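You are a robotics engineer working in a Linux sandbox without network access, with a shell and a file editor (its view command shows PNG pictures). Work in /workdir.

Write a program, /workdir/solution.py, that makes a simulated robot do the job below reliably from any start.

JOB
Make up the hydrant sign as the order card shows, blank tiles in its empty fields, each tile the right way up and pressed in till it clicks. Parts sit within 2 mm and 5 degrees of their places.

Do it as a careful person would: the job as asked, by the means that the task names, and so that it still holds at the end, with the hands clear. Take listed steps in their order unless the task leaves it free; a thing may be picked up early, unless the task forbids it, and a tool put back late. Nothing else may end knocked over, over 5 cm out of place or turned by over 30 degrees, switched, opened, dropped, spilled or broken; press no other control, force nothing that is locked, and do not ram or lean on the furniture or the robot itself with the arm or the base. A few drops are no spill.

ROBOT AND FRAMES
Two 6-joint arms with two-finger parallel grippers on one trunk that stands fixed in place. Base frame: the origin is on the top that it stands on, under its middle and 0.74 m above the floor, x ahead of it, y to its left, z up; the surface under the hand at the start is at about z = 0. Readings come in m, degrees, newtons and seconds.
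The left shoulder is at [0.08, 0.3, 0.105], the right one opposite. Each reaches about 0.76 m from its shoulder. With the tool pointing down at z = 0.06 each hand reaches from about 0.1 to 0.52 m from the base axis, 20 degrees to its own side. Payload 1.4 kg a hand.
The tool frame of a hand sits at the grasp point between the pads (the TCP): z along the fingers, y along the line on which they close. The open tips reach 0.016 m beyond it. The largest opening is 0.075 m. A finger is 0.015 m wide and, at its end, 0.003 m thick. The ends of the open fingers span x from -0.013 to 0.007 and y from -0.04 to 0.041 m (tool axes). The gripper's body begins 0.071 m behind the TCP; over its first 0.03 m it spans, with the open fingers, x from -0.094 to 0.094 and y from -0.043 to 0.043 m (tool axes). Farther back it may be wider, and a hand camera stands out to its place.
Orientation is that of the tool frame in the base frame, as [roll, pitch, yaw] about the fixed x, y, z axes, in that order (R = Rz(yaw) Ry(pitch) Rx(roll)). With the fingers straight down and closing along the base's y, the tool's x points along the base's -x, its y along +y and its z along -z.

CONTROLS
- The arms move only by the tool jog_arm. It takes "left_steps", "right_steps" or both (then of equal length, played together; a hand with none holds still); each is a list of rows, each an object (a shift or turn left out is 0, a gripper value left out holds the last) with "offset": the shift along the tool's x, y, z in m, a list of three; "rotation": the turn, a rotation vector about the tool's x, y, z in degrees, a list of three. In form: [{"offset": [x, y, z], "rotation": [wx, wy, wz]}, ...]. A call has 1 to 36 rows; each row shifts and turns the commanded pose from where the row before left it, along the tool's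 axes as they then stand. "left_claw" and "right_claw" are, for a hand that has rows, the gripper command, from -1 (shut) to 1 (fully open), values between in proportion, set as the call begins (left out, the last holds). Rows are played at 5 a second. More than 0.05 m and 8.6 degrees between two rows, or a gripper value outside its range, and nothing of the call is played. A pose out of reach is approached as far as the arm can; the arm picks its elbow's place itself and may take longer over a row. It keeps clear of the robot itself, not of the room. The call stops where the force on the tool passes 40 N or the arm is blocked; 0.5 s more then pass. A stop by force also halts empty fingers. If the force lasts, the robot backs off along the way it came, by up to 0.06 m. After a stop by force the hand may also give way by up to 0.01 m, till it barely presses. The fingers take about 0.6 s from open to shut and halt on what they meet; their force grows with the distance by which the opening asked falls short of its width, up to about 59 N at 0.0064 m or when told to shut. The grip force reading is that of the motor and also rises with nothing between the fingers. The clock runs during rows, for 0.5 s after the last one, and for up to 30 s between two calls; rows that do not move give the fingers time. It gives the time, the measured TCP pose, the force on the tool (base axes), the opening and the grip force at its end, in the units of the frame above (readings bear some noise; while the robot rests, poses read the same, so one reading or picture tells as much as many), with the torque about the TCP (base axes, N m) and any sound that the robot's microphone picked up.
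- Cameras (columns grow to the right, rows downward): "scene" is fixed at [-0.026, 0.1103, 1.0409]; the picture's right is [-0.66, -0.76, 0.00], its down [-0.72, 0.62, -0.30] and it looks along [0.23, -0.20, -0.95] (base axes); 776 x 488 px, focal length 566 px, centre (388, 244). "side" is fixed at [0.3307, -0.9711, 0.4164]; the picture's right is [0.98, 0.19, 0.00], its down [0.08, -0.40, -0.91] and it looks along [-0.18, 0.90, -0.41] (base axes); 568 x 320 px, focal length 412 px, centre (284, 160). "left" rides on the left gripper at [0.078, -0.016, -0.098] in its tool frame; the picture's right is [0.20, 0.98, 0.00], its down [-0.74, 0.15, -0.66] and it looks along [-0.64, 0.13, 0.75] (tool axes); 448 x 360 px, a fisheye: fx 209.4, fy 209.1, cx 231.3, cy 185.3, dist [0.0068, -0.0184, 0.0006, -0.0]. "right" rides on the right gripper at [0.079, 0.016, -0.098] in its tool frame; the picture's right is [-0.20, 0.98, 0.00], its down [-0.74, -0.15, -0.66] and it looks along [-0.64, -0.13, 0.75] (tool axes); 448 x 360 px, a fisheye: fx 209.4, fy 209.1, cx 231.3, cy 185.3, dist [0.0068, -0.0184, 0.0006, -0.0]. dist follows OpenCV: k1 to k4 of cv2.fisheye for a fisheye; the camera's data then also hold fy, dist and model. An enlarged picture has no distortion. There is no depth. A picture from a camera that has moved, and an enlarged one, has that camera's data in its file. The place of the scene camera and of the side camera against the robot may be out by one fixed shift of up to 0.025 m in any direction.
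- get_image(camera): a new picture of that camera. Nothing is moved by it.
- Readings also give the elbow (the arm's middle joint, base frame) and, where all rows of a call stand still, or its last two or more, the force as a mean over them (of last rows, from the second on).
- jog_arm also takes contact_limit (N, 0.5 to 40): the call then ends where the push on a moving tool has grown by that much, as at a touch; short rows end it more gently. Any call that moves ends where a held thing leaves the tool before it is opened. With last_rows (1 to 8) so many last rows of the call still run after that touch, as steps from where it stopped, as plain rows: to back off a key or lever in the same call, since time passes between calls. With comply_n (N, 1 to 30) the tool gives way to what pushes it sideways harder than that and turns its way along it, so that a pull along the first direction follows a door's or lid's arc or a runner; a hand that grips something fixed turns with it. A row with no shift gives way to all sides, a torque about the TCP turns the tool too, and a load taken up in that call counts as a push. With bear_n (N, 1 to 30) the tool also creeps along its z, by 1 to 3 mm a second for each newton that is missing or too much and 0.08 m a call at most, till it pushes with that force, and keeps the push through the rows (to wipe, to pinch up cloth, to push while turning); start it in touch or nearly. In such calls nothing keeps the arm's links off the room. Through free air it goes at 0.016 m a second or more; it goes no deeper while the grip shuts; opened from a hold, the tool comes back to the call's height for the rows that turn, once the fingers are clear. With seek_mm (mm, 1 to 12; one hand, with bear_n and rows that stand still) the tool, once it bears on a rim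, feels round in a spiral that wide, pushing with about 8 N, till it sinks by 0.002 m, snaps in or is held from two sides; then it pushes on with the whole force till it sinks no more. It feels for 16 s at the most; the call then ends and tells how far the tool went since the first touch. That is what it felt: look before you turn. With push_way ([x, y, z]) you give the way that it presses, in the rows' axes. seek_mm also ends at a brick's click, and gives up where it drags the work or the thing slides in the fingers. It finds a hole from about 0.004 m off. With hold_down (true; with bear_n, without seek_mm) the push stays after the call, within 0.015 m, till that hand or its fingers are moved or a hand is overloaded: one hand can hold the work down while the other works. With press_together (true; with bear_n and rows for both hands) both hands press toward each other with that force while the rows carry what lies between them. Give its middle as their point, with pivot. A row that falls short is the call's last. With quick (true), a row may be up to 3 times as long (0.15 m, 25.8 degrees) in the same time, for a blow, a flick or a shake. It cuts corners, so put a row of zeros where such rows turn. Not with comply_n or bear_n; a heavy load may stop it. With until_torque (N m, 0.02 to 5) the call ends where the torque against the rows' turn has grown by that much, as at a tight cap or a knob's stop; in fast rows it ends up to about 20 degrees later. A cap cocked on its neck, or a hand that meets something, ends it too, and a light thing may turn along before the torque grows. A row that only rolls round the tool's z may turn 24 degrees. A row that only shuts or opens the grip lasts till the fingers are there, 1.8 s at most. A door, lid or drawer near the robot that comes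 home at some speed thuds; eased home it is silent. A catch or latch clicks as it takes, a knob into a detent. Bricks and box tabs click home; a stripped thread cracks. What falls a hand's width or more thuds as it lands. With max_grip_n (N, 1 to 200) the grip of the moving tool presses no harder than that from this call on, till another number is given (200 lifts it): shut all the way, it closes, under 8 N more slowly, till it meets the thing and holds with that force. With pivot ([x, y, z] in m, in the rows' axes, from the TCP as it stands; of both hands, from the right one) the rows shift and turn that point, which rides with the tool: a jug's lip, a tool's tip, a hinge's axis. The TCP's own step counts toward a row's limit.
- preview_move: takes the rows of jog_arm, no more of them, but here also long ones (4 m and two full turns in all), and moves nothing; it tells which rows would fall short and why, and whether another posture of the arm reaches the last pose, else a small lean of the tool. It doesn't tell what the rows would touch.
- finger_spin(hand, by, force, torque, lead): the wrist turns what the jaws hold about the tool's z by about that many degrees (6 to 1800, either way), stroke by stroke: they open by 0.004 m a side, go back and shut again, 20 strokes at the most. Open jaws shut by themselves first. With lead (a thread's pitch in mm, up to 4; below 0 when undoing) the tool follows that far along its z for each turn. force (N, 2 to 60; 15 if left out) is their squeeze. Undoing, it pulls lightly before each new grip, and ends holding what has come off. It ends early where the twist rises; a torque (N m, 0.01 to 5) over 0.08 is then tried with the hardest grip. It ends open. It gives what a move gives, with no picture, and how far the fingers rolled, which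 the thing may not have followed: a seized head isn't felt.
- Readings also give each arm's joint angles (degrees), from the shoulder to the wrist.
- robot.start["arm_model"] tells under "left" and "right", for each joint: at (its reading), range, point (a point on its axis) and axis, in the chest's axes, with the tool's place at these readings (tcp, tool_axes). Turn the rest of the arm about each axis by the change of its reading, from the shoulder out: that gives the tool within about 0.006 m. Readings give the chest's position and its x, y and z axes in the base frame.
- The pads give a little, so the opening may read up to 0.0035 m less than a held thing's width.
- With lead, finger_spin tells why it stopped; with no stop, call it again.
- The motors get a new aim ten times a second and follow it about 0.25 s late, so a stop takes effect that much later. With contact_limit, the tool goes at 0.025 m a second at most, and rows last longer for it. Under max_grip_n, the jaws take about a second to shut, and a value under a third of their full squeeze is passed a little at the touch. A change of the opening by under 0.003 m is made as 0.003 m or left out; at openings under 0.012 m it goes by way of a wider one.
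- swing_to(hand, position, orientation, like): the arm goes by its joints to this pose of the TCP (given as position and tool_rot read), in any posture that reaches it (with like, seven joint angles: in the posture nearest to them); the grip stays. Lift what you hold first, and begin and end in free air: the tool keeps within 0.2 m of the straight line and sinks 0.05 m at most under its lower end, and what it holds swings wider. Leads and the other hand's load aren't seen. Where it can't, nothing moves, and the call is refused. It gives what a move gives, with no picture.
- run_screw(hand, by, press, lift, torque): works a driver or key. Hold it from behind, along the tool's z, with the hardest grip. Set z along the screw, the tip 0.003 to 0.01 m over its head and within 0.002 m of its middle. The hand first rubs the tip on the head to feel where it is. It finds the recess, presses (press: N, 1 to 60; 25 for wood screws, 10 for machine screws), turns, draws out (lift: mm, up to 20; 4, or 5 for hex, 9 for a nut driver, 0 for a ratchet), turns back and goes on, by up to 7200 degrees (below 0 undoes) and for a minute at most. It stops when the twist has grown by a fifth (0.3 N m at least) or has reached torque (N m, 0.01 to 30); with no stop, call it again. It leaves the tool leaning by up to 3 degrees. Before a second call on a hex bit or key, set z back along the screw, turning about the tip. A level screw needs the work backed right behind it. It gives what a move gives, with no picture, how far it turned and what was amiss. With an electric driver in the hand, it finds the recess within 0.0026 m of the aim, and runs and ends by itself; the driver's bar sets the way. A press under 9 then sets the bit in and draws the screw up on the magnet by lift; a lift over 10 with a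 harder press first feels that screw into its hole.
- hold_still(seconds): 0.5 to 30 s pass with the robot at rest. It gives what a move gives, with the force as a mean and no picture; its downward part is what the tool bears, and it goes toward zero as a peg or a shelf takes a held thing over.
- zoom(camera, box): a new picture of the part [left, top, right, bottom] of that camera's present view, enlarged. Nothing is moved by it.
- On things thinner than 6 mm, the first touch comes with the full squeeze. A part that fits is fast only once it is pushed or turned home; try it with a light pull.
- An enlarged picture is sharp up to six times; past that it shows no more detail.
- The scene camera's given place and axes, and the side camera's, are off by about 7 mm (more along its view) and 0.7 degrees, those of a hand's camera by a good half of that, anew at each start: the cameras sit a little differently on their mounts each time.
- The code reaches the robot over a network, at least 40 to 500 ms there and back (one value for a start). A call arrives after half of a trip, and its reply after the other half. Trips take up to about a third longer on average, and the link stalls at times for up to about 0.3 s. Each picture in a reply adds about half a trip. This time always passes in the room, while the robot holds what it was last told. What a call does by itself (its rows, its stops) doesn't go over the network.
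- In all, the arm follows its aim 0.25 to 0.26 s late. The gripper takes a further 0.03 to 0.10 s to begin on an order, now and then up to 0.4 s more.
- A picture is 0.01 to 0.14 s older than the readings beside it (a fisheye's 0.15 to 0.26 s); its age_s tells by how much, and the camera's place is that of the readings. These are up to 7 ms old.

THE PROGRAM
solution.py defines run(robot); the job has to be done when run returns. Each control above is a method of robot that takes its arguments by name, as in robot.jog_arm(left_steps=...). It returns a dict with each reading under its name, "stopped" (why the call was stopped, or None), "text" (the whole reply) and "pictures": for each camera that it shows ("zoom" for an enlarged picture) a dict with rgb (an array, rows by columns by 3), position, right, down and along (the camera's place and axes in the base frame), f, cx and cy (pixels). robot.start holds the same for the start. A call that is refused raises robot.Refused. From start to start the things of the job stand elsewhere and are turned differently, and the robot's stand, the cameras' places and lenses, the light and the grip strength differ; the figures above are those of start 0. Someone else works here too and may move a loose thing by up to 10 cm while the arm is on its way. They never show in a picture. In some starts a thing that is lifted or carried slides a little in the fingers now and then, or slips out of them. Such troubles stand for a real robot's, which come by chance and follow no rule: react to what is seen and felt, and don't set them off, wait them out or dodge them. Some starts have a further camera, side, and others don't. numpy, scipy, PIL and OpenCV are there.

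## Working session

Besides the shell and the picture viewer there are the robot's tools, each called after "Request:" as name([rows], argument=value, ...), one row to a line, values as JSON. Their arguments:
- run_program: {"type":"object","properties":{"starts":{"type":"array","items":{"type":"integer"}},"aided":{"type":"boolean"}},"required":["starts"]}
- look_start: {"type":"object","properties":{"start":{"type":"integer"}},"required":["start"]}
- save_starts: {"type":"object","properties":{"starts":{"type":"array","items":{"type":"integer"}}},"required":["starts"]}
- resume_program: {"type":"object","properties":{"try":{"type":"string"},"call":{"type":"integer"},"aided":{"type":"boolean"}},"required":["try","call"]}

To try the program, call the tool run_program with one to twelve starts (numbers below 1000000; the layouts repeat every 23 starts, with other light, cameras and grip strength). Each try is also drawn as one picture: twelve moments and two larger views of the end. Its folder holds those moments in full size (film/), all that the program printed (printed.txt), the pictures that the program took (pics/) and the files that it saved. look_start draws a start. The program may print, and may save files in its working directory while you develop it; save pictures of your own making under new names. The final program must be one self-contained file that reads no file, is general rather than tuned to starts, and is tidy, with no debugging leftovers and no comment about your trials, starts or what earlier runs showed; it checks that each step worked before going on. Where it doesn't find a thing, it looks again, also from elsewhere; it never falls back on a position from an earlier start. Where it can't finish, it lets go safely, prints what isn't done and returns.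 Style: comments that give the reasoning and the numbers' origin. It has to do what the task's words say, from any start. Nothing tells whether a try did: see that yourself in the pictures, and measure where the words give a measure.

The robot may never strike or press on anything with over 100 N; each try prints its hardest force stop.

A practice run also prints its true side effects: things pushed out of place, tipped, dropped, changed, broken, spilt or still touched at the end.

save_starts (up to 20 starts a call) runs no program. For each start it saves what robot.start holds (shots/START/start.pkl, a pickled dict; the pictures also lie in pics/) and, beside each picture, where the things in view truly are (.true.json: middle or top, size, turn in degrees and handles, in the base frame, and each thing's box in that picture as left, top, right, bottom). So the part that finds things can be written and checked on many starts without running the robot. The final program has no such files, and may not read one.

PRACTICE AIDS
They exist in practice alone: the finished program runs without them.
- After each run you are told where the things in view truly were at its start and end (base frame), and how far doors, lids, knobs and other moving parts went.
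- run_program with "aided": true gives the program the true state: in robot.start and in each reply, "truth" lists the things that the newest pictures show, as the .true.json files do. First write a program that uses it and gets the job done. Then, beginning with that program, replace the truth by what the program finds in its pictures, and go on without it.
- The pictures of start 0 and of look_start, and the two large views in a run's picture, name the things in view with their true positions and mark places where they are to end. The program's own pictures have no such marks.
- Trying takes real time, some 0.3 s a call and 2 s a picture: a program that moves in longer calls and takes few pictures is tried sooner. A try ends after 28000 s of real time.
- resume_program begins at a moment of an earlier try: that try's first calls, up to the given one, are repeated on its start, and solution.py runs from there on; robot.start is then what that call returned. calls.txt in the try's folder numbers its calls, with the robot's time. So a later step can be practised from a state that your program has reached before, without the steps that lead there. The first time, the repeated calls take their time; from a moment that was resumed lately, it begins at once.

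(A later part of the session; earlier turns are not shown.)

```bash
cd /workdir && cat src/30_arm.py src/40_job.py
```

```text
# ---------------------------------------------------------------------------
# The arms
# ---------------------------------------------------------------------------
class Trouble(Exception):
    """A step did not work out."""


def finger_points(opening, side):
    """The outer shape of a finger as (x, thickness, height over its tip), from pictures of its side."""
    shape = np.array([(7, 3, 0), (0, 3, 0), (-8, 3, 0), (7, 0, 0), (-8, 0, 0), (-12, 4, 4), (-17, 6, 10), (7, 11, 25),
                      (-28, 10, 22), (-52, 20, 40), (-94, 28, 50), (7, 30, 60), (-45, 30, 60), (-94, 30, 90)], float)
    return np.c_[shape[:, 0], side * (opening / 2 + shape[:, 1]), TIPS - shape[:, 2]]


def find_tip_corners(picture, brightest, mount, shade):
    """The pixels of the open fingers' front corners; `brightest` shows them dark on a light ground."""
    view, corners, half = inverse(mount), [], 32
    for corner in TIP_CORNERS:
        here, beside, beyond = picture.pixels(view, corner + np.array([(0, 0, 0), (0, 1, 0), (0, 0, 1)]))
        out = (beside - here)[::-1] * (-1, 1) / norm(beside - here)
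        out *= np.sign(out @ (beyond - here))
        patch = cv2.getRectSubPix(brightest, (2 * half + 1,) * 2, tuple(here))
        patch = cv2.resize(patch, None, fx=5, fy=5, interpolation=cv2.INTER_CUBIC)
        dark = patch < np.interp(shade, (0, 1), np.percentile(patch, (3, 70)))
        _, labels, stats, _ = cv2.connectedComponentsWithStats(dark.astype(np.uint8))
        finger = np.argwhere(labels == 1 + stats[1:, cv2.CC_STAT_AREA].argmax())[:, ::-1]
        finger = (finger - 2) / 5 - half
        reach = finger @ out
        end = finger[reach > reach.max() - 1.5].mean(0)
        corners.append(here + end + out * (reach.max() - end @ out))
    return np.array(corners)


def row_between(start, end):
    step = untwist(inverse(start) @ end)
    return {"offset": (step[:3] / 1000).tolist(), "rotation": step[3:].tolist()}


class Arm:
    """One arm. Poses are those of the true tool in the sign's frame, angles are the motors' readings."""

    TURNING = [0, 1, 3, 4, 5, 6]  # the third of the seven joints in the readings is fixed
    WIDE_BOX = [130, 30, 330, 200]  # of the hand's camera: the fingertips and all below the camera
    SIGN_BOX = [100, 25, 360, 255]  # enough of the sign's print to fix its distance, over any field
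    NEAR_BOX = [160, 105, 300, 245]  # what is between the fingers, and 40 mm round it

    def __init__(self, robot, name):
        self.robot, self.name, self.reply = robot, name, robot.start
        model = robot.start["arm_model"][name]
        chest = pose(np.array(robot.start["chest axes"]).T, 1000 * np.array(robot.start["chest position"]))
        self.at, self.limits = (np.array(model[key])[self.TURNING] for key in ("at", "range"))
        self.points = carry(chest, 1000 * np.array(model["point"])[self.TURNING])
        axes = np.array(model["axis"])[self.TURNING] @ chest[:3, :3].T
        self.axes = axes / np.linalg.norm(axes, axis=1, keepdims=True)
        self.home = chest @ pose(Rotation.from_matrix(np.array(model["tool_axes"]).T).as_matrix(),
                                 1000 * np.array(model["tcp"]))
        self.lens = Picture(robot.start["pictures"][name])
        self.given_mount = self.mount = inverse(self.read_pose()) @ self.lens.camera
        self.offsets = np.zeros(6)  # true angles less readings
        self.sign = np.eye(4)  # the sign in the base frame, as this arm finds it
        self.sightings, self.tips = [], None
        self.aim = self.angles()
        self.lags = 0.6 * np.array([-STICTION, STICTION])  # how far each joint trails, going down and going up
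        self.heard = ""

    # -- kinematics --
    def chain(self, angles):
        """The tool in the base frame, and each joint's axis and a point on it."""
        T, axes, points = np.eye(4), [], []
        for axis, point, change in zip(self.axes, self.points, angles - self.at):
            axes.append(T[:3, :3] @ axis)
            points.append(carry(T, point))
            turn = turn_by(axis * change)
            T = T @ pose(turn, point - turn @ point)
        return T @ self.home, np.array(axes), np.array(points)

    def converge(self, goal, angles):
        """The angles near the given ones that put the model's tool on a pose in the base frame."""
        lever = 200.0  # weighs turns against shifts
        for _ in range(25):
            T, axes, points = self.chain(angles)
            miss = np.r_[goal[:3, 3] - T[:3, 3], lever * np.radians(turn_of(goal @ inverse(T)))]
            if norm(miss) < 0.01:
                return angles
            rates = np.c_[np.cross(axes, T[:3, 3] - points), lever * axes]
            step = np.degrees(np.linalg.solve(rates @ rates.T + 10 * np.eye(6), rates @ miss))
            angles = angles + step * min(1, 25 / np.abs(step).max())
        return None

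    def solve(self, tool, margin=2.0):
        """The readings for a tool pose, or None if a joint would be within `margin` of its end."""
        goal = self.sign @ tool
        wrist = carry(goal, (-44, 0, 0)) - self.points[0]  # the roll axis runs 44 mm beside the fingers
        angles = np.array([self.axes[0, 2] * np.degrees(np.arctan2(wrist[1], wrist[0])), 10, 100, 70, 90, 0])
        T, axes, _ = self.chain(angles)
        angles[5] = turn_of(goal @ inverse(T)) @ axes[5]
        angles = self.converge(goal, angles)
        if angles is None:
            return None
        angles = (angles - self.offsets + 180) % 360 - 180
        inside = (angles >= self.limits[:, 0] + margin) & (angles <= self.limits[:, 1] - margin)
        return angles if inside.all() and angles[2] > 20 else None  # a stretched elbow cannot steer

    def reach(self, tool):
        """The readings for a tool pose that is needed."""
        angles = self.solve(tool, margin=0)
        if angles is None:
            raise Trouble(f"a move leaves the reach of the {self.name} arm")
        return angles

    def tool(self, angles=None):
        return inverse(self.sign) @ self.chain((self.angles() if angles is None else angles) + self.offsets)[0]

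    def foot(self):
        """Where the arm stands."""
        return carry(inverse(self.sign), self.points[0])

    def outward(self, tool, by):
        """A tool pose moved away from the arm's foot."""
        way = (tool[:3, 3] - self.foot()) * (1, 1, 0)
        return pose(place=by * way / norm(way)) @ tool

    def leaning(self, angles, force, point):
        """How far beyond `angles` the soft joints must aim to push with a force (N) at a point."""
        _, axes, points = self.chain(angles + self.offsets)
        torques = np.cross(axes, carry(self.sign, point) - points) @ (self.sign[:3, :3] @ force) / 1000
        return np.degrees(torques / STIFFNESS)

    # -- readings --
    def read_pose(self):
        turn = Rotation.from_euler("xyz", self.reply[self.name + "_tool_rot"], degrees=True).as_matrix()
        return pose(turn, 1000 * np.array(self.reply[self.name + "_position"]))

    def angles(self, read=None):
        """The joint readings, refined by the pose's reading, which has more digits."""
        coarse = np.array(self.reply[self.name + "_joint angles"])[self.TURNING]
        fine = self.converge(self.read_pose() if read is None else read, coarse)
        return coarse if fine is None else fine

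    def opening(self):
        return 1000 * self.reply[self.name + "_width"]

    def force(self):
        reading = self.reply.get(self.name + "_mean force", self.reply[self.name + "_wrist_force"])
        return np.array(reading) @ self.sign[:3, :3]

    # -- moves --
    def swing(self, angles):
        """A move by the joints. Unlike rows it names its end outright, so it also clears their drift."""
        T = self.chain(angles)[0]
        try:
            self.reply = self.robot.swing_to(
                hand=self.name, position=(T[:3, 3] / 1000).tolist(), like=np.insert(angles, 2, 0).tolist(),
                orientation=Rotation.from_matrix(T[:3, :3]).as_euler("xyz", degrees=True).tolist())
        except self.robot.Refused as refusal:
            raise Trouble(f"the {self.name} arm cannot swing there: {refusal}") from refusal
        self.aim = np.array(angles, float)

    def rows(self, path):
        """The rows along a list of angles, split where a step is longer than a row may be."""
        rows, before = [], self.aim
        for angles in path:
            step = untwist(inverse(self.chain(before)[0]) @ self.chain(angles)[0])
            count = int(max(norm(step[:3]) / 40, norm(step[3:]) / 8)) + 1
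            poses = [self.chain(part)[0] for part in np.linspace(before, angles, count + 1)]
            rows += [row_between(start, end) for start, end in zip(poses, poses[1:])]
            before = angles
        return rows

    def play(self, path, opening=None):
        """Aim at each of the angles in turn, a fifth of a second each."""
        rows = self.rows(path)
        claw = {} if opening is None else {self.name + "_claw": float(np.clip(2 * opening / OPENING - 1, -1, 1))}
        for first in range(0, len(rows), 36):
            self.reply = self.robot.jog_arm(**{self.name + "_steps": rows[first:first + 36]}, **claw)
            self.heard += str(self.reply.get("heard") or "")
            if self.reply["stopped"] or "out of reach" in self.reply["text"]:
                self.swing(self.angles())
                return False
        self.aim = np.array(path[-1], float)
        return True

    def allows(self, path):
        """Whether the robot would play a path to its end; it alone knows where the arm meets its body."""
        poses = [self.chain(angles)[0] for angles in [self.aim] + path[::-(len(path) // 36 + 1)][::-1]]
        rows = [row_between(start, end) for start, end in zip(poses, poses[1:])]
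        return "fall short" not in self.robot.preview_move(**{self.name + "_steps": rows})["text"]

    def wait(self, rows, opening=None):
        self.play([self.aim] * rows, opening)

    def creep(self, goal, opening=None):
        """Go to a posture close by, each joint aiming beyond it by as much as its friction holds it back."""
        now = self.angles()
        move, joints = goal - now, np.arange(6)
        way = (move > 0).astype(int)
        lag = self.lags[way, joints] * (np.abs(move) > 0.08)
        count = int(np.clip(np.abs(move)[:3].max() / 0.4, 2, 12))
        if not self.play(list(np.linspace(now, goal, count + 1)[1:] + lag) + [goal + lag] * 2, opening):
            raise Trouble(f"the {self.name} arm was stopped short of its aim")
        trailing = np.clip(self.aim - self.angles(), -1.5 * STICTION, 1.5 * STICTION)
        self.lags[way, joints] += 0.4 * (trailing - lag) * (np.abs(move) > 0.5)
        dbg('creep', now, 'move', goal - now, 'used', lag, 'lag', self.aim - self.angles(), 'miss', untwist(inverse(self.tool(goal)) @ self.tool()))  #DBG

    def straight(self, start, end, step):
        """The angles along a straight line between two tool poses, `step` mm apart."""
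        count = int(norm(end[:3, 3] - start[:3, 3]) / step) + 1
        turn, path = turn_of(end @ inverse(start)), []
        for share in np.arange(1, count + 1) / count:
            place = start[:3, 3] + share * (end[:3, 3] - start[:3, 3])
            path.append(self.reach(pose(turn_by(share * turn) @ start[:3, :3], place)))
        return path

    # -- the hand's camera --
    def look(self, box):
        """An enlarged picture, the readings it was taken at, and the view of the sign that these predict."""
        picture = Picture(self.robot.zoom(camera=self.name, box=box)["pictures"]["zoom"])
        angles = self.angles(picture.camera @ inverse(self.given_mount))
        return picture, angles, inverse(self.tool(angles) @ self.mount)

    def fingers(self):
        """The fingers as bodies that hide things in the camera's picture."""
        return [(inverse(self.mount), np.r_[points, points * (1, 0, 1) + (0, side * self.opening() / 2, 0)])
                for side in (-1, 1) for points in (finger_points(self.opening(), side)[part] for part in (slice(0, 9), slice(7, 14)))]

    def calibrate(self):
        """Fit the joints' offsets, the camera's mount and the sign's place to all that was seen of them."""
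        def unpack(values):
            return np.r_[0, values[:5]], self.given_mount @ twist(values[5:11]), level(*values[11:])

        def misses(values):
            offsets, mount, sign = unpack(values)
            # The usual sizes of the errors, from the robot's description, keep unseen ones near zero.
            terms = [values[:11] / (1, 1, 4, 1.5, 1, 4, 4, 4, 0.4, 0.4, 0.4), [(values[13] - SIGN_HEIGHT) / 5]]
            for angles, view in self.sightings:
                by_joints, by_sight = self.chain(angles + offsets)[0], sign @ inverse(mount @ view)
                terms.append(untwist(inverse(by_sight) @ by_joints) / (0.6, 0.6, 0.6, 0.15, 0.15, 0.15))
            if self.tips is not None:
                picture, pixels = self.tips
                terms.append((picture.pixels(inverse(mount), TIP_CORNERS) - pixels).ravel() / 0.15)
            return np.concatenate(terms)

        start = np.r_[self.offsets[1:], untwist(inverse(self.given_mount) @ self.mount), self.sign[:3, 3], yaw_of(self.sign)]
        fit = least_squares(misses, start, diff_step=1e-4, x_scale=1.0, jac=lambda values: np.array(
            [misses(values + 0.01 * unit) - misses(values) for unit in np.eye(len(values))]).T / 0.01, max_nfev=12)
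        self.offsets, self.mount, self.sign = unpack(fit.x)
        dbg(self.name, 'cal', fit.x, 'rms', np.sqrt(np.mean(fit.fun ** 2)))  #DBG


# ---------------------------------------------------------------------------
# The job
# ---------------------------------------------------------------------------
FOLDED = np.array([0.0, 0.0, 100.0, 80.0, 90.0, 0.0])  # hand down, 0.25 m from the shoulder and 0.15 m up
PARKED = np.array([-120.0, 10.0, 95.0, 75.0, 90.0, 0.0])  # outward and back, clear of the scene camera's sight


def pointing_down(x, y, tips, yaw):
    """The tool with its fingertips at a height and its camera toward a yaw."""
    return level(x, y, tips + TIPS, yaw) @ POINT_DOWN


FINGER_GAP = 5.5
BACK = 3.5
ELBOW_ROOM = 210.0
SAME_INK = 0.13
ON_TABLE = np.array([10, 10, 3, 0.1, 0.1, 10])


class Grip:
    """A way to hold a tile, with the camera toward a yaw in the tile's frame.

    Close to the robot's body the hand has to come askew, and leaning away from its camera's side.
    """

    def __init__(self, size, yaw, skew=0, lean=0):
        self.yaw, self.plain = yaw, yaw % 180 == 0 and skew == lean == 0
        self.width = size[0] if yaw % 180 else size[1]
        # The fingers are 15 mm wide; askew, they meet the tile with their edges.
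        self.widest = (self.width + 15 * abs(np.sin(np.radians(skew)))) / np.cos(np.radians(skew))
        self.opening = self.widest + 2 * FINGER_GAP
        hand = shift(z=abs(lean) / 20) @ pose(turn_by((0, -lean, 0))) @ pointing_down(0, 0, 0, 0)
< truncated lines 284-343 >
...ngles, opening, tiles=()):
        """The least distance in mm of the hand from the card, the sign, the mast and the given tiles."""
        tool = arm.tool(angles)
        body = [(x, y, z) for x in (-94, 0) for y in (-52, 0, 52) for z in (-75, -115)]
        camera = [(x, y, z) for x in (70, 98) for y in (-30, 30) for z in (-85, -120)]
        points = carry(tool, np.r_[finger_points(opening, -1), finger_points(opening, 1), body, camera])
        wrist = carry(inverse(arm.sign), arm.chain(angles + arm.offsets)[2][3:])
        radii = np.r_[np.zeros(len(points)), 50, 50, 40]
        points = np.r_[points, wrist]
        gaps = [np.maximum(rectangle_distance(points, HOLDER), points[:, 2] - PROUD),
                np.linalg.norm(carry(arm.sign, points)[:, :2], axis=1) - 35]
        gaps += [np.maximum(rectangle_distance(carry(inverse(tile.place), points), tile.size),
                            points[:, 2] - tile.place[2, 3]) for tile in tiles]
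        if self.card is not None:  # the card with its stand fills all that lies behind its board
            left, right, bottom, top = CARD_BOARD
            x, y, z = carry(inverse(self.card), points).T
            gaps.append(np.max([z, left - x, x - right, y - top], axis=0) - 6)
        return float((np.min(gaps, axis=0) - radii).min())

    def sweep(self, arm, start, end):
        """From one posture to another by the joints, but with the fingertips' height changing evenly."""
        heights = [arm.tool(angles)[2, 3] for angles in (start, end)]
        count = int(np.max(np.abs(end - start) / (5, 5, 6, 6, 6, 7))) + 1
        path = []
        for share in np.arange(1, count + 1) / count:
            angles = start + share * (end - start)
            tool = arm.tool(angles)
            levelled = arm.solve(shift(z=np.interp(share, (0, 1), heights) - tool[2, 3]) @ tool, margin=0)
            path.append(angles if levelled is None else levelled)
        return path

    def route(self, arm, goal, opening):
        """A way to a posture over all that lies on the table, round the card and the arm's own foot."""
        def stop(angles, drawn_in):
            tool = arm.tool(angles)
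            tool = raised(tool, max(TRAVEL, tool[2, 3] - TIPS))
            return arm.solve(arm.outward(tool, max(-drawn_in, ELBOW_ROOM - norm((tool[:3, 3] - arm.foot())[:2]))), 0)

        tool = arm.tool(arm.aim)
        lift = arm.straight(tool, raised(tool), 10) if tool[2, 3] < raised(tool)[2, 3] - 5 else [arm.aim]
        width = max(arm.opening(), opening or 0)
        needed = min(12, self.clearance(arm, lift[-1], width) - 3, self.clearance(arm, goal, width) - 3)
        for drawn_in in (0, 40, 80, 130, 200):
            stops = [lift[-1], stop(lift[-1], drawn_in), stop(goal, drawn_in), goal]
            if any(angles is None for angles in stops):
                continue
            path = [angles for start, end in zip(stops, stops[1:]) if norm(end - start) > 0.5
                    for angles in self.sweep(arm, start, end)]
            if all(self.clearance(arm, angles, width) >= needed for angles in path):
                return lift + path
        raise Trouble(f"no clear way for the {arm.name} arm")

    def travel(self, arm, goal, opening=None):
        self.call_up(arm)
        if not arm.play(self.route(arm, goal, opening), opening):
            dbg('SHORT', arm.angles(), goal)  #DBG
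            raise Trouble(f"the {arm.name} arm was stopped on its way")
        arm.swing(goal)

    def call_up(self, arm):
        """Only one arm is over the table at a time, so the two never meet."""
        if self.working is not arm:
            self.park()
            arm.play(self.sweep(arm, arm.aim, FOLDED))
            self.working = arm

    def park(self):
        arm = self.working
        if arm is not None:
            self.travel(arm, np.r_[np.clip(arm.aim[0], -60, 20), FOLDED[1:]])
            arm.swing(np.r_[-70, FOLDED[1:]])
            arm.swing(PARKED)
            self.working = None

    # -- the sign, the card and the tiles from afar --
    def scene_zoom(self, box):
        return Picture(self.robot.zoom(camera="scene", box=box)["pictures"]["zoom"])

    def find_sign(self):
        """Find the sign in the scene camera; from here on its middle is the origin of all places."""
        self.scene = Picture(self.robot.get_image(camera="scene")["pictures"]["scene"])
        views = [view for view in framed_fields(self.scene) if tilt_of(self.scene.camera @ view) < 15]
        if not views:
            raise Trouble("the sign is not to be seen")
        picture = self.scene_zoom(self.scene.box_round(views[0], box_corners(SIGN)))
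        self.scene_view, agreement = fit_edges(picture, views[0], sign_edges(), (5, 3, 2), np.full(6, 100.0))
        if agreement < 0.6:
            raise Trouble("the sign does not have the expected fields")
        sign = self.scene.camera @ self.scene_view
        dbg('sign', agreement, untwist(sign))  #DBG
        for arm in self.arms:
            # The camera's place is out by some centimetres, but the sign's height is known.
            arm.sign = level(*sign[:2, 3], SIGN_HEIGHT, yaw_of(sign))

    def read_card(self, picture, world, enlarge):
        """Take the order from a picture that shows the card's whole frame. Returns whether it does."""
        for view in framed_fields(picture):
            if tilt_of(inverse(world) @ view) < 25:
                continue
            close = enlarge(view)
            view, agreement = fit_edges(close, view, lambda eye: PRINT_EDGES, (5, 3, 2), np.full(6, 100.0))
            dbg('card', agreement); overlay('card', close, (view, PRINT_EDGES))  #DBG
            if agreement > 0.9:
                self.order = [read_ink(close, view @ shift(x, y), size) for x, y, size in FIELDS]
                # The card's drawing is larger than the sign, so it is farther off than it seems.
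                self.card = inverse(world) @ pose(view[:3, :3], CARD_SCALE * view[:3, 3])
                dbg('card at', untwist(self.card))  #DBG
                return True
        return False

    def find_card(self):
        """Read the card with the scene camera or, where that does not see all of it, with a hand's."""
        frame = box_corners(SIGN)[:4]
        self.park()
        if self.read_card(self.scene, self.scene_view, lambda view: self.scene_zoom(self.scene.box_round(view, frame))):
            return
        for aside in (0, -100, 100):
            for arm in sorted(self.arms, key=lambda arm: abs(arm.foot()[0])):
                # From above the sign's near edge, with the fingers pointing at where a card behind it stands.
                angles = arm.solve(pointing_at((np.clip(arm.foot()[0], -80, 80), -70, 230), (aside, 240, 150)))
                if angles is None:
                    continue
                self.travel(arm, FOLDED)
                arm.swing(angles)
                arm.wait(1)
                picture, _, world = arm.look([90, 10, 370, 190])
                overlay('cardwide', picture)  #DBG
                found = self.read_card(picture, world, lambda view: arm.look(arm.lens.box_round(view, frame))[0])
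                arm.swing(FOLDED)
                if found:
                    return
        raise Trouble("the order card is not to be seen whole")

    def survey(self):
        """Find the loose tiles with the scene camera, in overlapping enlarged pictures."""
        self.park()
        tiles, base = [], inverse(self.arms[0].sign)
        size = np.array([self.scene.width, self.scene.height])
        for corner in [(x, y) for x in (0, 0.3, 0.6) for y in (0, 0.3, 0.6)]:
            box = np.r_[size * corner, size * np.add(corner, 0.4)].astype(int)
            ground = self.scene.on_plane(self.scene_view @ shift(z=TABLE), box[[0, 1, 2, 1, 2, 3, 0, 3]].reshape(4, 2))
            reach = carry(base, [(0, -750, 0), (620, 750, 0)])  # what either hand can get to
            low = np.maximum(ground[:, :2].min(0), reach[:, :2].min(0))
            high = np.minimum(ground[:, :2].max(0), reach[:, :2].max(0))
            if (high - low).min() < 60:
                continue
            picture = self.scene_zoom(box.tolist())
            found = find_tiles(picture, self.scene_view, (low + high) / 2, 2 * ((high - low) // 2),
                               ALONG_TABLE, picture.cover(self.standing(self.scene_view)))
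            overlay('survey', picture, *[(self.scene_view @ t.place, tile_edges(t.size)) for t in found])  #DBG
            tiles += found
        known, self.loose = self.loose, []
        self.note(tiles, known)

    def note(self, tiles, known=()):
        """Add tiles to the loose ones. Of one that still lies where it did, keep what a close look told."""
        for tile in sorted(tiles, key=lambda tile: -tile.agreement):
            if all(norm(tile.place[:2, 3] - other.place[:2, 3]) > 12 for other in self.loose):
                for old in known:
                    off = untwist(inverse(old.place) @ tile.place)
                    if old.size == tile.size and norm(off[:2]) < 12:
                        if abs(off[5]) > 90:
                            tile.turn()
                        tile.rise = old.rise
                self.loose.append(tile)

    def search(self):
        """Look over the table with the hands' cameras, for tiles that the scene camera does not show."""
        for arm in self.by_turn():
            for swivel, bend in product((-75, -40, -5, 30, 65), ((-15, 110, 85), (22, 74, 82))):
                if not self.missing():
                    return
                angles = np.r_[swivel, bend, FOLDED[4:]]
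                if self.clearance(arm, angles, OPENING) < 20:
                    continue
                self.travel(arm, angles, OPENING)
                arm.wait(1)
                picture, _, world = arm.look([90, 5, 370, 230])
                middle = picture.on_plane(world @ shift(z=TABLE), [(picture.width / 2, picture.height / 2)])[0]
                found = find_tiles(picture, world, middle, (440, 440), ON_TABLE,
                                   picture.cover(arm.fingers() + self.standing(world), 4))
                overlay('search', picture, *[(world @ t.place, tile_edges(t.size)) for t in found])  #DBG
                self.note([tile for tile in found if tile.agreement > 0.8])

    def standing(self, world):
        """The sign and the card as bodies in a picture: their white is no tile."""
        bodies = [(world, box_corners(SIGN, PROUD, 0))]
        if self.card is not None:
            left, right, bottom, top = CARD_BOARD
            bodies.append((world @ self.card, np.array([(x, y, 0) for x in (left, right) for y in (bottom, top)])))
        return bodies

    def fields_for(self, tile):
        """The fields that a tile belongs in, each with the turn that sets it the right way up."""
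        distances = {(field, turn): ink_distance(self.order[field], ink)
                     for field in range(len(FIELDS)) if FIELDS[field][2] == tile.size
                     for turn, ink in ((0, tile.ink), (180, tile.ink[::-1, ::-1].copy()))}
        limit = min(min(distances.values()) + 0.05, SAME_INK)
        fits = [fit for fit, distance in distances.items() if distance < limit]
        # H and 0 read the same upside down, but like all characters they are printed 0.2 mm above the middle.
        return [(field, turn) for field, turn in fits
                if (field, 180 - turn) not in fits or tile.rise * (90 - turn) >= 0]

    # -- getting to know an arm --
    def viewpoints(self, arm):
        """Tool poses over the sign and, for an arm that does not reach it, some that look at it from afar."""
        side = np.sign(arm.foot()[0])
        outward = 90 - 90 * side  # a camera at this yaw is on the arm's own side
        for x, y, tips, turn in ((30, -10, 55, 45), (30, -10, 45, 90), (60, 40, 30, 0), (-10, 40, 30, 0), (-60, -50, 30, 0),
                                 (60, -50, 30, 0), (20, -20, 35, -35), (30, 0, 30, 130), (80, 0, 30, 45), (50, -30, 30, 20)):
            yield pointing_down(side * x, y, tips, outward - side * turn)
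        for out, height, spin in ((420, 110, 0), (470, 70, 30), (470, 70, -30), (350, 120, 0), (500, 60, 0), (420, 80, 40),
                                  (420, 80, -40)):
            place = np.r_[arm.foot()[:2] * (1 - out / norm(arm.foot()[:2])), height]
            # The camera sees between the fingertips at 32 degrees to the fingers.
            yield pointing_at(place, (0, 0, 0)) @ level(0, 0, 0, spin) @ pose(turn_by((0, 32, 0)))

    def acquaint(self, arm):
        """Look at the empty sign from several postures: that tells where hand and camera truly are."""
        brightest = None
        for tool in self.viewpoints(arm):
            angles = arm.solve(tool)
            if angles is None or self.clearance(arm, angles, OPENING) < 12:
                continue
            self.travel(arm, angles, OPENING)
            arm.wait(1)
            picture, angles, view = arm.look(arm.WIDE_BOX)
            if arm.sightings:
                view, agreement = fit_edges(picture, view, sign_edges(), (12, 6, 3, 2), np.full(6, 100.0),
                                            picture.cover(arm.fingers(), 10))
            if not arm.sightings or agreement < 0.7:  # most of the error is in the wrist's pitch
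                view, agreement = search_sign(picture, [
                    inverse(arm.tool(angles + (0, 0, 0, pitch, 0, 0)) @ arm.mount) @ level(0, 0, z, yaw)
                    for pitch in (-6, -3, 0, 3, 6) for z in (-8, 0, 8) for yaw in (-3, 0, 3)])
            dbg(arm.name, 'sight', agreement, angles); overlay('cal', picture, (view, sign_edges()))  #DBG
            if agreement > 0.7:
                arm.sightings.append((angles, view))
                arm.calibrate()
            red = picture.rgb[..., 0].astype(np.float32)  # in red, all of the sign is lighter than the fingers
            brightest = red if brightest is None else np.maximum(brightest, red)
            corners = [find_tip_corners(picture, brightest, arm.mount, shade) for shade in (0.35, 0.5, 0.65)]
            dbg('tips', np.ptp(corners, axis=0).ravel())  #DBG
            if len(arm.sightings) >= 6 and np.ptp(corners, axis=0).max() < 2:
                break  # nothing dark behind the fingertips blurs their outline any more
        if len(arm.sightings) >= 3:
            arm.tips = picture, corners[1]
            arm.calibrate()
            keep('tips_' + arm.name, (picture.__dict__, brightest, arm.tips[1], arm.mount, arm.given_mount))  #DBG

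    def prepare(self):
        for arm in self.arms:
            arm.swing(FOLDED)
            arm.swing(np.r_[-70, FOLDED[1:]])
            arm.swing(PARKED)
        self.find_sign()
        self.find_card()
        for arm in self.arms:
            self.acquaint(arm)
        self.find_card()  # a hand that is not yet known misplaces it by some centimetres
        self.survey()
```

```bash
cd /workdir && cat src/50_handle.py src/60_plan.py; cat dev/xall.py dev/hooks.py
```

```text
    # -- taking a tile --
    def behold(self, arm, tile, grip):
        """Bring the hand over a tile and renew what is known of it. Returns its place as this arm finds it."""
        self.travel(arm, arm.reach(raised(tile.place @ grip.tool)), grip.opening)
        arm.wait(1)
        picture, _, world = arm.look([140, 60, 320, 240])
        found = find_tiles(picture, world, tile.place[:2, 3], (160, 160), ON_TABLE,
                           picture.cover(arm.fingers() + self.standing(world), 4))
        overlay('tiles', picture, *[(world @ t.place, tile_edges(t.size)) for t in found])  #DBG
        for seen in found:
            if abs(yaw_of(inverse(tile.place) @ seen.place)) > 90:
                seen.turn()
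            off = untwist(inverse(tile.place) @ seen.place)
            if seen.size == tile.size and norm(off[:2]) < 18 and abs(off[5]) < 15:
                dbg('seen', seen.agreement, off, ink_distance(tile.ink, seen.ink), 'rise', ink_rise(picture, world @ seen.place, tile.size))  #DBG
                if grip.plain:  # from its side, a tile's two ends look alike
                    tile.ink, tile.rise = seen.ink, ink_rise(picture, world @ seen.place, tile.size)
                return seen.place
        raise Trouble("a tile is not where it was seen")

    def take(self, arm, tile, place, grip):
        """Grip a tile by the upper half of two sides and lift it."""
        height = 0.0
        for _ in range(11):
            arm.creep(arm.reach(shift(z=height) @ place @ grip.tool))
            picture, _, world = arm.look(arm.NEAR_BOX)
            view, agreement = fit_tile(picture, world @ place, tile.size, ON_TABLE, picture.cover(arm.fingers(), 4))
            overlay('near', picture, (view, tile_edges(tile.size)))  #DBG
            if agreement < 0.45:
                raise Trouble("a tile has gone from under the hand")
            place, held = inverse(world) @ view, arm.mount @ view
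            off = untwist(inverse(grip.tool @ held))
            dbg('near', height, agreement, 'place', untwist(place), 'off', off)  #DBG
            if np.abs(off[:2]).max() < 2.5 and abs(off[2]) < 1.2 and np.abs(off[3:5]).max() < 2:
                break
            height = 10.0 - height  # small moves stick and jump, so each try is a new descent
        else:
            raise Trouble("the fingers do not settle beside a tile")
        arm.wait(4, 0)
        # The fingers square the tile up between them; along them it stays as it lay.
        self.loose.remove(tile)
        self.carried = tile, twist(untwist(held @ grip.tool) * (1, 0, 1, 0, 1, 0)) @ inverse(grip.squared), grip
        arm.play(arm.straight(arm.tool(), raised(arm.tool()), 8) + [arm.reach(raised(arm.tool()))])
        self.check_hold(arm)
        if grip.plain:
            self.check_grip(arm, arm.look(arm.NEAR_BOX)[0], True)

    def check_grip(self, arm, picture, over_table=False):
        """See how the tile sits in the hand. Returns its pose in the tool's frame."""
        tile, held, grip = self.carried
        edges = tile_edges(tile.size, over_table)
        doubt = np.array([1, 0.2, 1, 0.3, 1, 0.3] if over_table else [0.2, 0.1, 0.2, 0.2, 0.5, 0.2])
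        view, agreement = fit_edges(picture, inverse(arm.mount) @ held, edges, (8, 5, 3, 2) if over_table else (5, 3, 2),
                                    doubt, picture.cover(arm.fingers(), 7 if over_table else 4))
        moved = untwist(inverse(held) @ arm.mount @ view)
        dbg('held', agreement, arm.opening(), untwist(POINT_DOWN @ arm.mount @ view), 'moved', moved)  #DBG
        overlay('held', picture, (view, edges))  #DBG
        if over_table or norm(moved[:3]) > 0.7 or norm(moved[3:]) > 2:
            self.carried = tile, arm.mount @ view, grip
        off = untwist(inverse(grip.tool @ self.carried[1]))
        if agreement < 0.4 or abs(off[0]) > 4 or abs(off[2]) > 2 or norm(off[3:]) > 6:
            raise Trouble("a tile has shifted in the fingers")
        return self.carried[1]

    def holding(self, arm):
        """The pads give by about a millimetre."""
        return self.carried is not None and self.carried[2].width - 3.5 < arm.opening() < self.carried[2].widest + 1.5

    def check_hold(self, arm):
        if not self.holding(arm):
            raise Trouble("a tile has slipped from the fingers")

    def let_go(self, arm):
        """Open the fingers a little, with no strain left in the arm to drag the tile, and rise."""
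        arm.play([arm.angles()] * 2)
        arm.wait(2, arm.opening() + 9)
        self.carried = None
        arm.creep(arm.reach(shift(z=12) @ arm.tool()))

    def put(self, arm, place):
        """Lay the carried tile on the table."""
        tile, held, _ = self.carried
        tool = place @ inverse(held)
        self.travel(arm, arm.reach(raised(tool)))
        self.check_hold(arm)
        low = arm.reach(shift(z=-2) @ tool)
        arm.play(arm.straight(arm.tool(), tool, 4) + [low + arm.leaning(low, np.array([0, 0, -4.0]), place[:3, 3])] * 3)
        lies = arm.tool() @ held
        dbg('put', untwist(inverse(place) @ lies), arm.force())  #DBG
        tile.place = level(*lies[:2, 3], TABLE + THICK, yaw_of(lies))
        self.let_go(arm)
        self.loose.append(tile)

    # -- setting a tile in its field --
    def locate(self, arm):
        """The tool's true pose over the sign, what turns true poses into the arm's own, and the picture."""
        picture, angles, world = arm.look(arm.SIGN_BOX)
        bodies = [(inverse(arm.mount) @ self.carried[1], box_corners(self.carried[0].size))] if self.carried else []
        view, agreement = world, 0.0
        for rise in (0, 3, 6):  # under load the arm bends, and the hand is higher than the motors tell
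            guess = world @ shift(z=-rise)
            tiles = [(guess @ seat(field), box_corners(np.add(FIELDS[field][2], 3), 1.5, -PROUD)) for field in self.filled]
            view, agreement = fit_edges(picture, guess, sign_edges(self.filled), (9, 5, 3, 2), np.array([10, 10, 10, 1, 1, 1]),
                                        picture.cover(arm.fingers() + bodies + tiles, 4))
            if agreement > 0.75:
                break
        overlay('locate', picture, (view, sign_edges(self.filled)))  #DBG
        tool = inverse(arm.mount @ view)
        dbg('locate', agreement, rise, untwist(inverse(tool) @ arm.tool(angles)), 'F', arm.force())  #DBG
        if agreement <= 0.75:
            raise Trouble("the hand's camera does not make out the sign")
        return tool, arm.tool(angles) @ inverse(tool), picture

    def insert(self, arm, field, turn):
        """Dip the carried tile's corner into its recess, slide it into the recess's corner, and level it."""
        upright = level(0, 0, 0, turn)
        held, drift = self.carried[1] @ upright, np.eye(4)
        way = np.array([-1 if field - 1 in self.filled and touching(field - 1, field) else 1, 1])

        def aim(place, push=(0, 0), down=0.0):
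            angles = arm.reach(drift @ place @ inverse(held))
            return angles + arm.leaning(angles, np.r_[way * push, -down], carry(drift @ place, (0, 0, -THICK)))

        self.travel(arm, arm.reach(raised(tipped(field, way, BACK, 0) @ inverse(held))))
        for _ in range(4):
            for _ in range(4):
                self.check_hold(arm)
                arm.creep(aim(tipped(field, way, BACK, -7)))
                tool, drift, picture = self.locate(arm)
                held = self.check_grip(arm, picture) @ upright
                off = untwist(inverse(tipped(field, way, BACK, -7)) @ tool @ held)
                dbg('hover', off)  #DBG
                if np.abs(off[:2]).max() < 2:
                    break
            path = [aim(tipped(field, way, BACK, depth), down=down) for depth, down in ((-5, 1), (-3, 1), (-1, 2), (1, 3), (1.5, 3))]
            path += [aim(tipped(field, way, (BACK, 0), 2), (0, push), 3) for push in (2, 4, 6, 6)]
            path += [aim(tipped(field, way, 0, 2), push, 3) for push in ((2, 5), (4, 3), (6, 1), (6, 1), (4, 4), (1, 6), (1, 6))]
            path += [aim(tipped(field, way, 0, 2 + share, 1 - share), (2, 2), 4 + 2 * share) for share in (0.25, 0.5, 0.75, 1, 1)]
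            arm.play(path)
            off = untwist(inverse(seat(field)) @ self.locate(arm)[0] @ held)
            dbg('flat', field, off)  #DBG
            if np.abs(off[:2]).max() < 1.5 and off[2] < 2.8 and self.holding(arm):
                self.let_go(arm)
                return drift
            way = way * (1, -1)
        raise Trouble("a tile does not go into its recess")

    def press(self, arm, field, drift):
        """Press a tile home with the tips of the shut fingers, harder by steps till it snaps."""
        x, y, _ = FIELDS[field]
        yaw = 180 * round(yaw_of(arm.tool()) / 180)

        def aim(tips, down=0.0):
            tool = drift @ pointing_down(x, y, tips, yaw)
            angles = arm.reach(tool)
            return angles + arm.leaning(angles, np.array([0, 0, -down]), carry(tool, (0, 0, TIPS)))

        self.filled.add(field)
        arm.play([aim(PROUD + 10)] * 3 + [aim(PROUD + 7), aim(PROUD + 4, 1), aim(PROUD + 2, 3)] + [aim(PROUD + 1, 4)] * 2, 0)
        tips = carry(self.locate(arm)[0], (0, 0, TIPS)) - (x, y, PROUD)
        dbg('touch', tips)  #DBG
        if tips[2] > 3:
            self.filled.remove(field)
            raise Trouble("a tile lies on the rim of its recess")
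        for down in (12, 20, 26, 32, 38, 44, 50, 56):
            if "snap" in arm.heard or not arm.play([aim(PROUD, down - 3)] + [aim(PROUD, down)] * 2):
                break
            dbg('press', down, arm.force())  #DBG
        arm.play([aim(PROUD, down / 2), aim(PROUD), aim(PROUD + 10), aim(TRAVEL), aim(TRAVEL)])
        if "snap" not in arm.heard:
            self.filled.remove(field)
            raise Trouble("a tile does not snap in")

    # -- what to do next --
    def open_fields(self):
        """The fields that may be filled now.

        A tile needs room on one side to slide in, and the fingers are wider than a narrow tile: so the
        narrow fields come before their neighbours, and no empty field is left between two tiles.
        """
        def may_wait(other, field):
            beyond = 2 * other - field
            hemmed = touching(other, beyond) and (beyond in self.filled or FIELDS[beyond][2] == NARROW)
            return FIELDS[other][2] != NARROW and not hemmed

        return [field for field in range(len(FIELDS)) if field not in self.filled and all(
            may_wait(other, field) for other in (field - 1, field + 1) if touching(field, other) and other not in self.filled)]

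    def missing(self):
        """The empty fields for which no tile has been found."""
        fits = np.zeros((len(self.loose), len(FIELDS)))
        for row, tile in enumerate(self.loose):
            fits[row, [field for field, _ in self.fields_for(tile) if field not in self.filled]] = 1
        served = {field for row, field in zip(*linear_sum_assignment(-fits)) if fits[row, field]}
        return set(range(len(FIELDS))) - self.filled - served

    def can_grip(self, arm, tile, place, grip, room):
        """Whether an arm gets its open fingers round a tile at a place with that much room to spare."""
        tool = place @ grip.tool
        if any(other is arm and norm(untwist(inverse(tried) @ tool)) < 8 for other, tried in self.failed):
            return False
        others = [other for other in self.loose if other is not tile and norm(other.place[:2, 3] - place[:2, 3]) < 120]
        return all(angles is not None and self.clearance(arm, angles, grip.opening, others) > room
                   for angles in (arm.solve(stop, 3) for stop in (tool, raised(tool))))

    def can_set(self, arm, field, yaw):
        """Whether an arm reaches a field with some way to spare, for leaning on its tile."""
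        if (arm.name, field, yaw) not in self.reached:
            tool = seat(field) @ Grip(FIELDS[field][2], yaw).tool
            stops = [arm.solve(arm.outward(stop, 15), 6) for stop in (tool, raised(tool))]
            self.reached[arm.name, field, yaw] = len(arm.sightings) >= 3 and all(angles is not None for angles in stops)
        return self.reached[arm.name, field, yaw]

    def ways_in(self, tile, place, fits, room):
        """How a tile at a place can be taken straight to one of the fields: arm, grip, field and turn."""
        grips = [Grip(tile.size, yaw) for yaw in (0, 180)]
        return ((arm, grip, field, turn) for arm in self.by_turn() for grip in grips for field, turn in fits
                if self.can_set(arm, field, (grip.yaw + turn) % 360) and self.can_grip(arm, tile, place, grip, room))

    def by_turn(self):
        return sorted(self.arms, key=lambda arm: arm is not self.working)

    def free_places(self, tile, near):
        """Places on the table where a tile would lie well apart from all else, the nearest first."""
        base = inverse(self.arms[0].sign)
        spots = carry(base, [(x, y, 0) for x in range(150, 460, 20) for y in range(-460, 461, 20)])[:, :2]
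        free = rectangle_distance(spots, HOLDER) > 40
        for other in self.loose:
            free &= (other is tile) | (np.linalg.norm(spots - other.place[:2, 3], axis=1) > 62)
        for arm in self.arms:
            free &= np.linalg.norm(spots - arm.foot()[:2], axis=1) > ELBOW_ROOM
        return sorted(spots[free], key=lambda spot: norm(spot - near[:2]))

    def relay(self, arm, tile, fits, room):
        """A grip for this arm and a place to lay a tile from where it can be taken to one of the fields."""
        grips = (grip for grip in grips_for(tile.size) if self.can_grip(arm, tile, tile.place, grip, room))
        grips = list(islice(grips, 4))
        setters = [other for other in self.arms if any(self.can_set(other, field, yaw) for field, _ in fits for yaw in (0, 180))]
        for spot in self.free_places(tile, tile.place[:3, 3]) if grips and setters else []:
            if norm(spot - arm.foot()[:2]) > 470 or min(norm(spot - other.foot()[:2]) for other in setters) > 470:
                continue
            for turn in (0, 180, 45, -45, 135, -135, 90, -90):
                place = level(*spot, TABLE + THICK, turn)
                grip = next((grip for grip in grips if self.can_grip(arm, tile, place, grip, 8)), None)
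                if grip and all(any(self.ways_in(tile, place @ level(0, 0, 0, off), fits, 8)) for off in (-10, 10)):
                    return grip, place
        return None

    def plan(self):
        """The next move: arm, tile, grip, and a field with the tile's turn or else a place."""
        now = self.open_fields()
        due = [(tile, [fit for fit in self.fields_for(tile) if fit[0] in now]) for tile in self.loose]
        due = [(tile, fits) for tile, fits in due if fits]
        for room in (3, 1, -1):
            ways = [(tile, fits, list(self.ways_in(tile, tile.place, fits, room))) for tile, fits in due]
            direct = {field for _, _, options in ways for _, _, field, _ in options}
            for arm in self.by_turn():
                for tile, _, options in ways:
                    for other, grip, field, turn in options:
                        if other is arm:
                            return arm, tile, grip, (field, turn)
                for tile, fits, options in ways:
                    move = None if options or direct.issuperset(field for field, _ in fits) else self.relay(arm, tile, fits, room)
                    if move:
                        return arm, tile, *move
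        return None

    def rehearse(self, arm, tool):
        """Ask the robot whether the hand gets down to a pose, also if that lies 8 mm nearer than thought."""
        self.call_up(arm)
        stops = [arm.solve(stop, margin=0) for stop in (arm.outward(raised(tool), -8), arm.outward(tool, -8))]
        if all(angles is not None for angles in stops) and arm.allows(self.route(arm, arm.reach(raised(tool)), None) + stops):
            return True
        self.failed.append((arm, tool))
        return False

    def step(self, arm, tile, grip, goal):
        """Make one move of the plan."""
        to_field = isinstance(goal, tuple)
        dbg('PLAN', arm.name, tile.size, untwist(tile.place), grip.yaw, untwist(grip.tool @ POINT_DOWN)[3:], goal if to_field else untwist(goal))  #DBG
        if not all(self.rehearse(arm, place @ grip.tool) for place in [tile.place] + [goal] * (not to_field)):
            dbg('refused')  #DBG
            return
        fits = self.fields_for(tile)
        self.failed.append((arm, tile.place @ grip.tool))  # till it has worked
        place = self.behold(arm, tile, grip)
        if self.fields_for(tile) != fits and not (to_field and goal in self.fields_for(tile)):
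            self.failed.pop()
            return  # from close by it is another tile, or the other way up
        self.take(arm, tile, place, grip)
        self.failed.pop()
        if to_field:
            arm.heard = ""
            self.press(arm, goal[0], self.insert(arm, *goal))
            checkpoint(self, f'set{len(self.filled)}')  #DBG
        else:
            self.put(arm, goal)

    def recover(self):
        """Lay down what is in the hand, and look at the table anew."""
        arm = self.working
        if arm is not None and self.holding(arm):
            tile, _, grip = self.carried
            places = (level(*spot, TABLE + THICK, turn) for spot in self.free_places(tile, arm.tool()[:3, 3])
                      for turn in (0, 180, 90, -90))
            place = next((place for place in places if self.can_grip(arm, tile, place, grip, 8)
                          and self.rehearse(arm, place @ grip.tool)), None)
            if place is None:
                raise Trouble("there is no free place to lay a tile")
            self.put(arm, place)
        self.carried = None
        self.survey()

    def make_up(self):
        troubles, unsure = 0, False
        while len(self.filled) < len(FIELDS) and troubles < 8:
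            try:
                if unsure:
                    self.recover()
                    unsure = False
                move = self.plan()
                if move is None:
                    self.search()
                    self.failed.clear()
                    move = self.plan()
                if move is None:
                    raise Trouble("no tile for an open field is in reach")
                self.step(*move)
            except Trouble as trouble:
                dbg('TROUBLE', trouble); checkpoint(self, 'trouble')  #DBG
                troubles, unsure = troubles + 1, True
                if 'no tile for' in str(trouble): break  #DBG
        self.park()
def main(robot):
    job=Job(robot); job.prepare(); checkpoint(job,'prep')
    dbg('loose',len(job.loose),[job.fields_for(t) for t in job.loose])
    job.make_up()
    dbg('FILLED',len(job.filled)); print('filled',len(job.filled))
def run(robot): harness(robot,main)

import pickle, json, time as _time, traceback, builtins
np.set_printoptions(suppress=True,precision=2,linewidth=220)
_out=None; _rob=None
def dbg(*a):
    a=[round(float(x),2) if isinstance(x,(float,np.floating)) else x for x in a]
    if _out: builtins.print(f'[{_rob.n} {_rob.t:.0f}s]',*a,file=_out,flush=True)
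    else: builtins.print(*a)
def keep(name,obj):
    if _out: pickle.dump(obj,open(f'{name}.pkl','wb'))
def overlay(name,picture,*things):
    im=picture.rgb[...,::-1].copy(); im=cv2.resize(im,None,fx=1,fy=1)
    for (view,edges),col in zip(things,[(0,255,0),(255,0,255),(0,255,255),(255,255,0)]*9):
        e=edges(inverse(view)[:3,3]) if callable(edges) else edges
        for u in picture.pixels(view,e[:,:3]): cv2.circle(im,tuple(np.round(u*8).astype(int).clip(-9999,9999).tolist()),4,col,-1,shift=3)
    if _out:
        cv2.imwrite(f'o{_rob.n:04d}_{name}.jpg',im)
        d=dict(picture.__dict__); d['rgb']=cv2.imencode('.jpg',d['rgb'],[1,97])[1]; d.pop('grey')
        pickle.dump((d,[t[0] for t in things]),open(f'r{_rob.n:04d}_{name}.pkl','wb'))
    return im
def rawpic(f):
    d,views=pickle.load(open(f,'rb')); d['rgb']=cv2.imdecode(d['rgb'],1); d['grey']=d['rgb'][...,1].astype(np.float32); return _obj(Picture,d),views
def loadpic(p):
    c=json.load(open(p+'.json')); c['rgb']=cv2.imread(p+'.png')[:,:,::-1].copy(); return Picture(c)
class Spy:
    def __init__(s,robot): s.robot=robot; s.start=robot.start; s.Refused=robot.Refused; s.n=0; s.t=0; s.log=[]
    def __getattr__(s,name):
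        def call(**kw):
            r=getattr(s.robot,name)(**kw); s.n+=1; s.t=r.get('time_s',s.t)
            s.log.append((s.n,name,{k:v for k,v in kw.items() if not k.endswith('steps')},{k:v for k,v in r.items() if k not in('pictures','text')}))
            extra={k:v for k,v in r.items() if not k.startswith(('left','right','chest')) and k not in('text','time_s','pictures','truth','taken') and v}
            if extra: dbg('   *',name,extra)
            return r
        return call
def harness(robot,main):
    global _out,_rob
    _out=open('out.txt','w'); _rob=Spy(robot); t=_time.time()
    try: main(_rob)
    except Exception: traceback.print_exc(file=_out); traceback.print_exc(limit=-2)
    dbg('real',_time.time()-t,'cpu',_time.process_time()); pickle.dump(_rob.log,open('log.pkl','wb'))
def checkpoint(job,name,**more):
    if not _out: return
    def strip(a): 
        d=dict(a.__dict__); d.pop('robot'); d['reply']={k:v for k,v in a.reply.items() if k!='pictures'}
        d['lens']=a.lens.__dict__; d['tips']=None if a.tips is None else (a.tips[0].__dict__,a.tips[1]); return d
    d={k:v for k,v in job.__dict__.items() if k not in('robot','arms','working','scene','loose','carried','failed')}; d['failed']=[]; d['carried']=None if job.carried is None else (job.carried[0].__dict__,job.carried[1],job.carried[2].__dict__)
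    pickle.dump(dict(job=d,arms=[strip(a) for a in job.arms],working=None if job.working is None else job.arms.index(job.working),
        scene=job.scene.__dict__,loose=[t.__dict__ for t in job.loose],more=more,n=_rob.n),open(f'c{_rob.n:04d}_{name}.pkl','wb'))
    dbg('checkpoint',name)
def _obj(c,d):
    o=c.__new__(c); o.__dict__.update(d); return o
def restore(path,robot=None):
    d=pickle.load(open(path,'rb')); job=_obj(Job,d['job']); job.robot=robot; job.arms=[]
    for a in d['arms']:
        a=_obj(Arm,a); a.robot=robot; a.lens=_obj(Picture,a.lens)
        if a.tips is not None: a.tips=(_obj(Picture,a.tips[0]),a.tips[1])
        job.arms.append(a)
    job.working=None if d['working'] is None else job.arms[d['working']]
    job.scene=_obj(Picture,d['scene']); job.loose=[_obj(Tile,t) for t in d['loose']]
    if job.__dict__.get('carried'): job.carried=(_obj(Tile,job.carried[0]),job.carried[1],_obj(Grip,job.carried[2]))
    if robot is not None: robot.n=d['n']
    return job,d['more']
```

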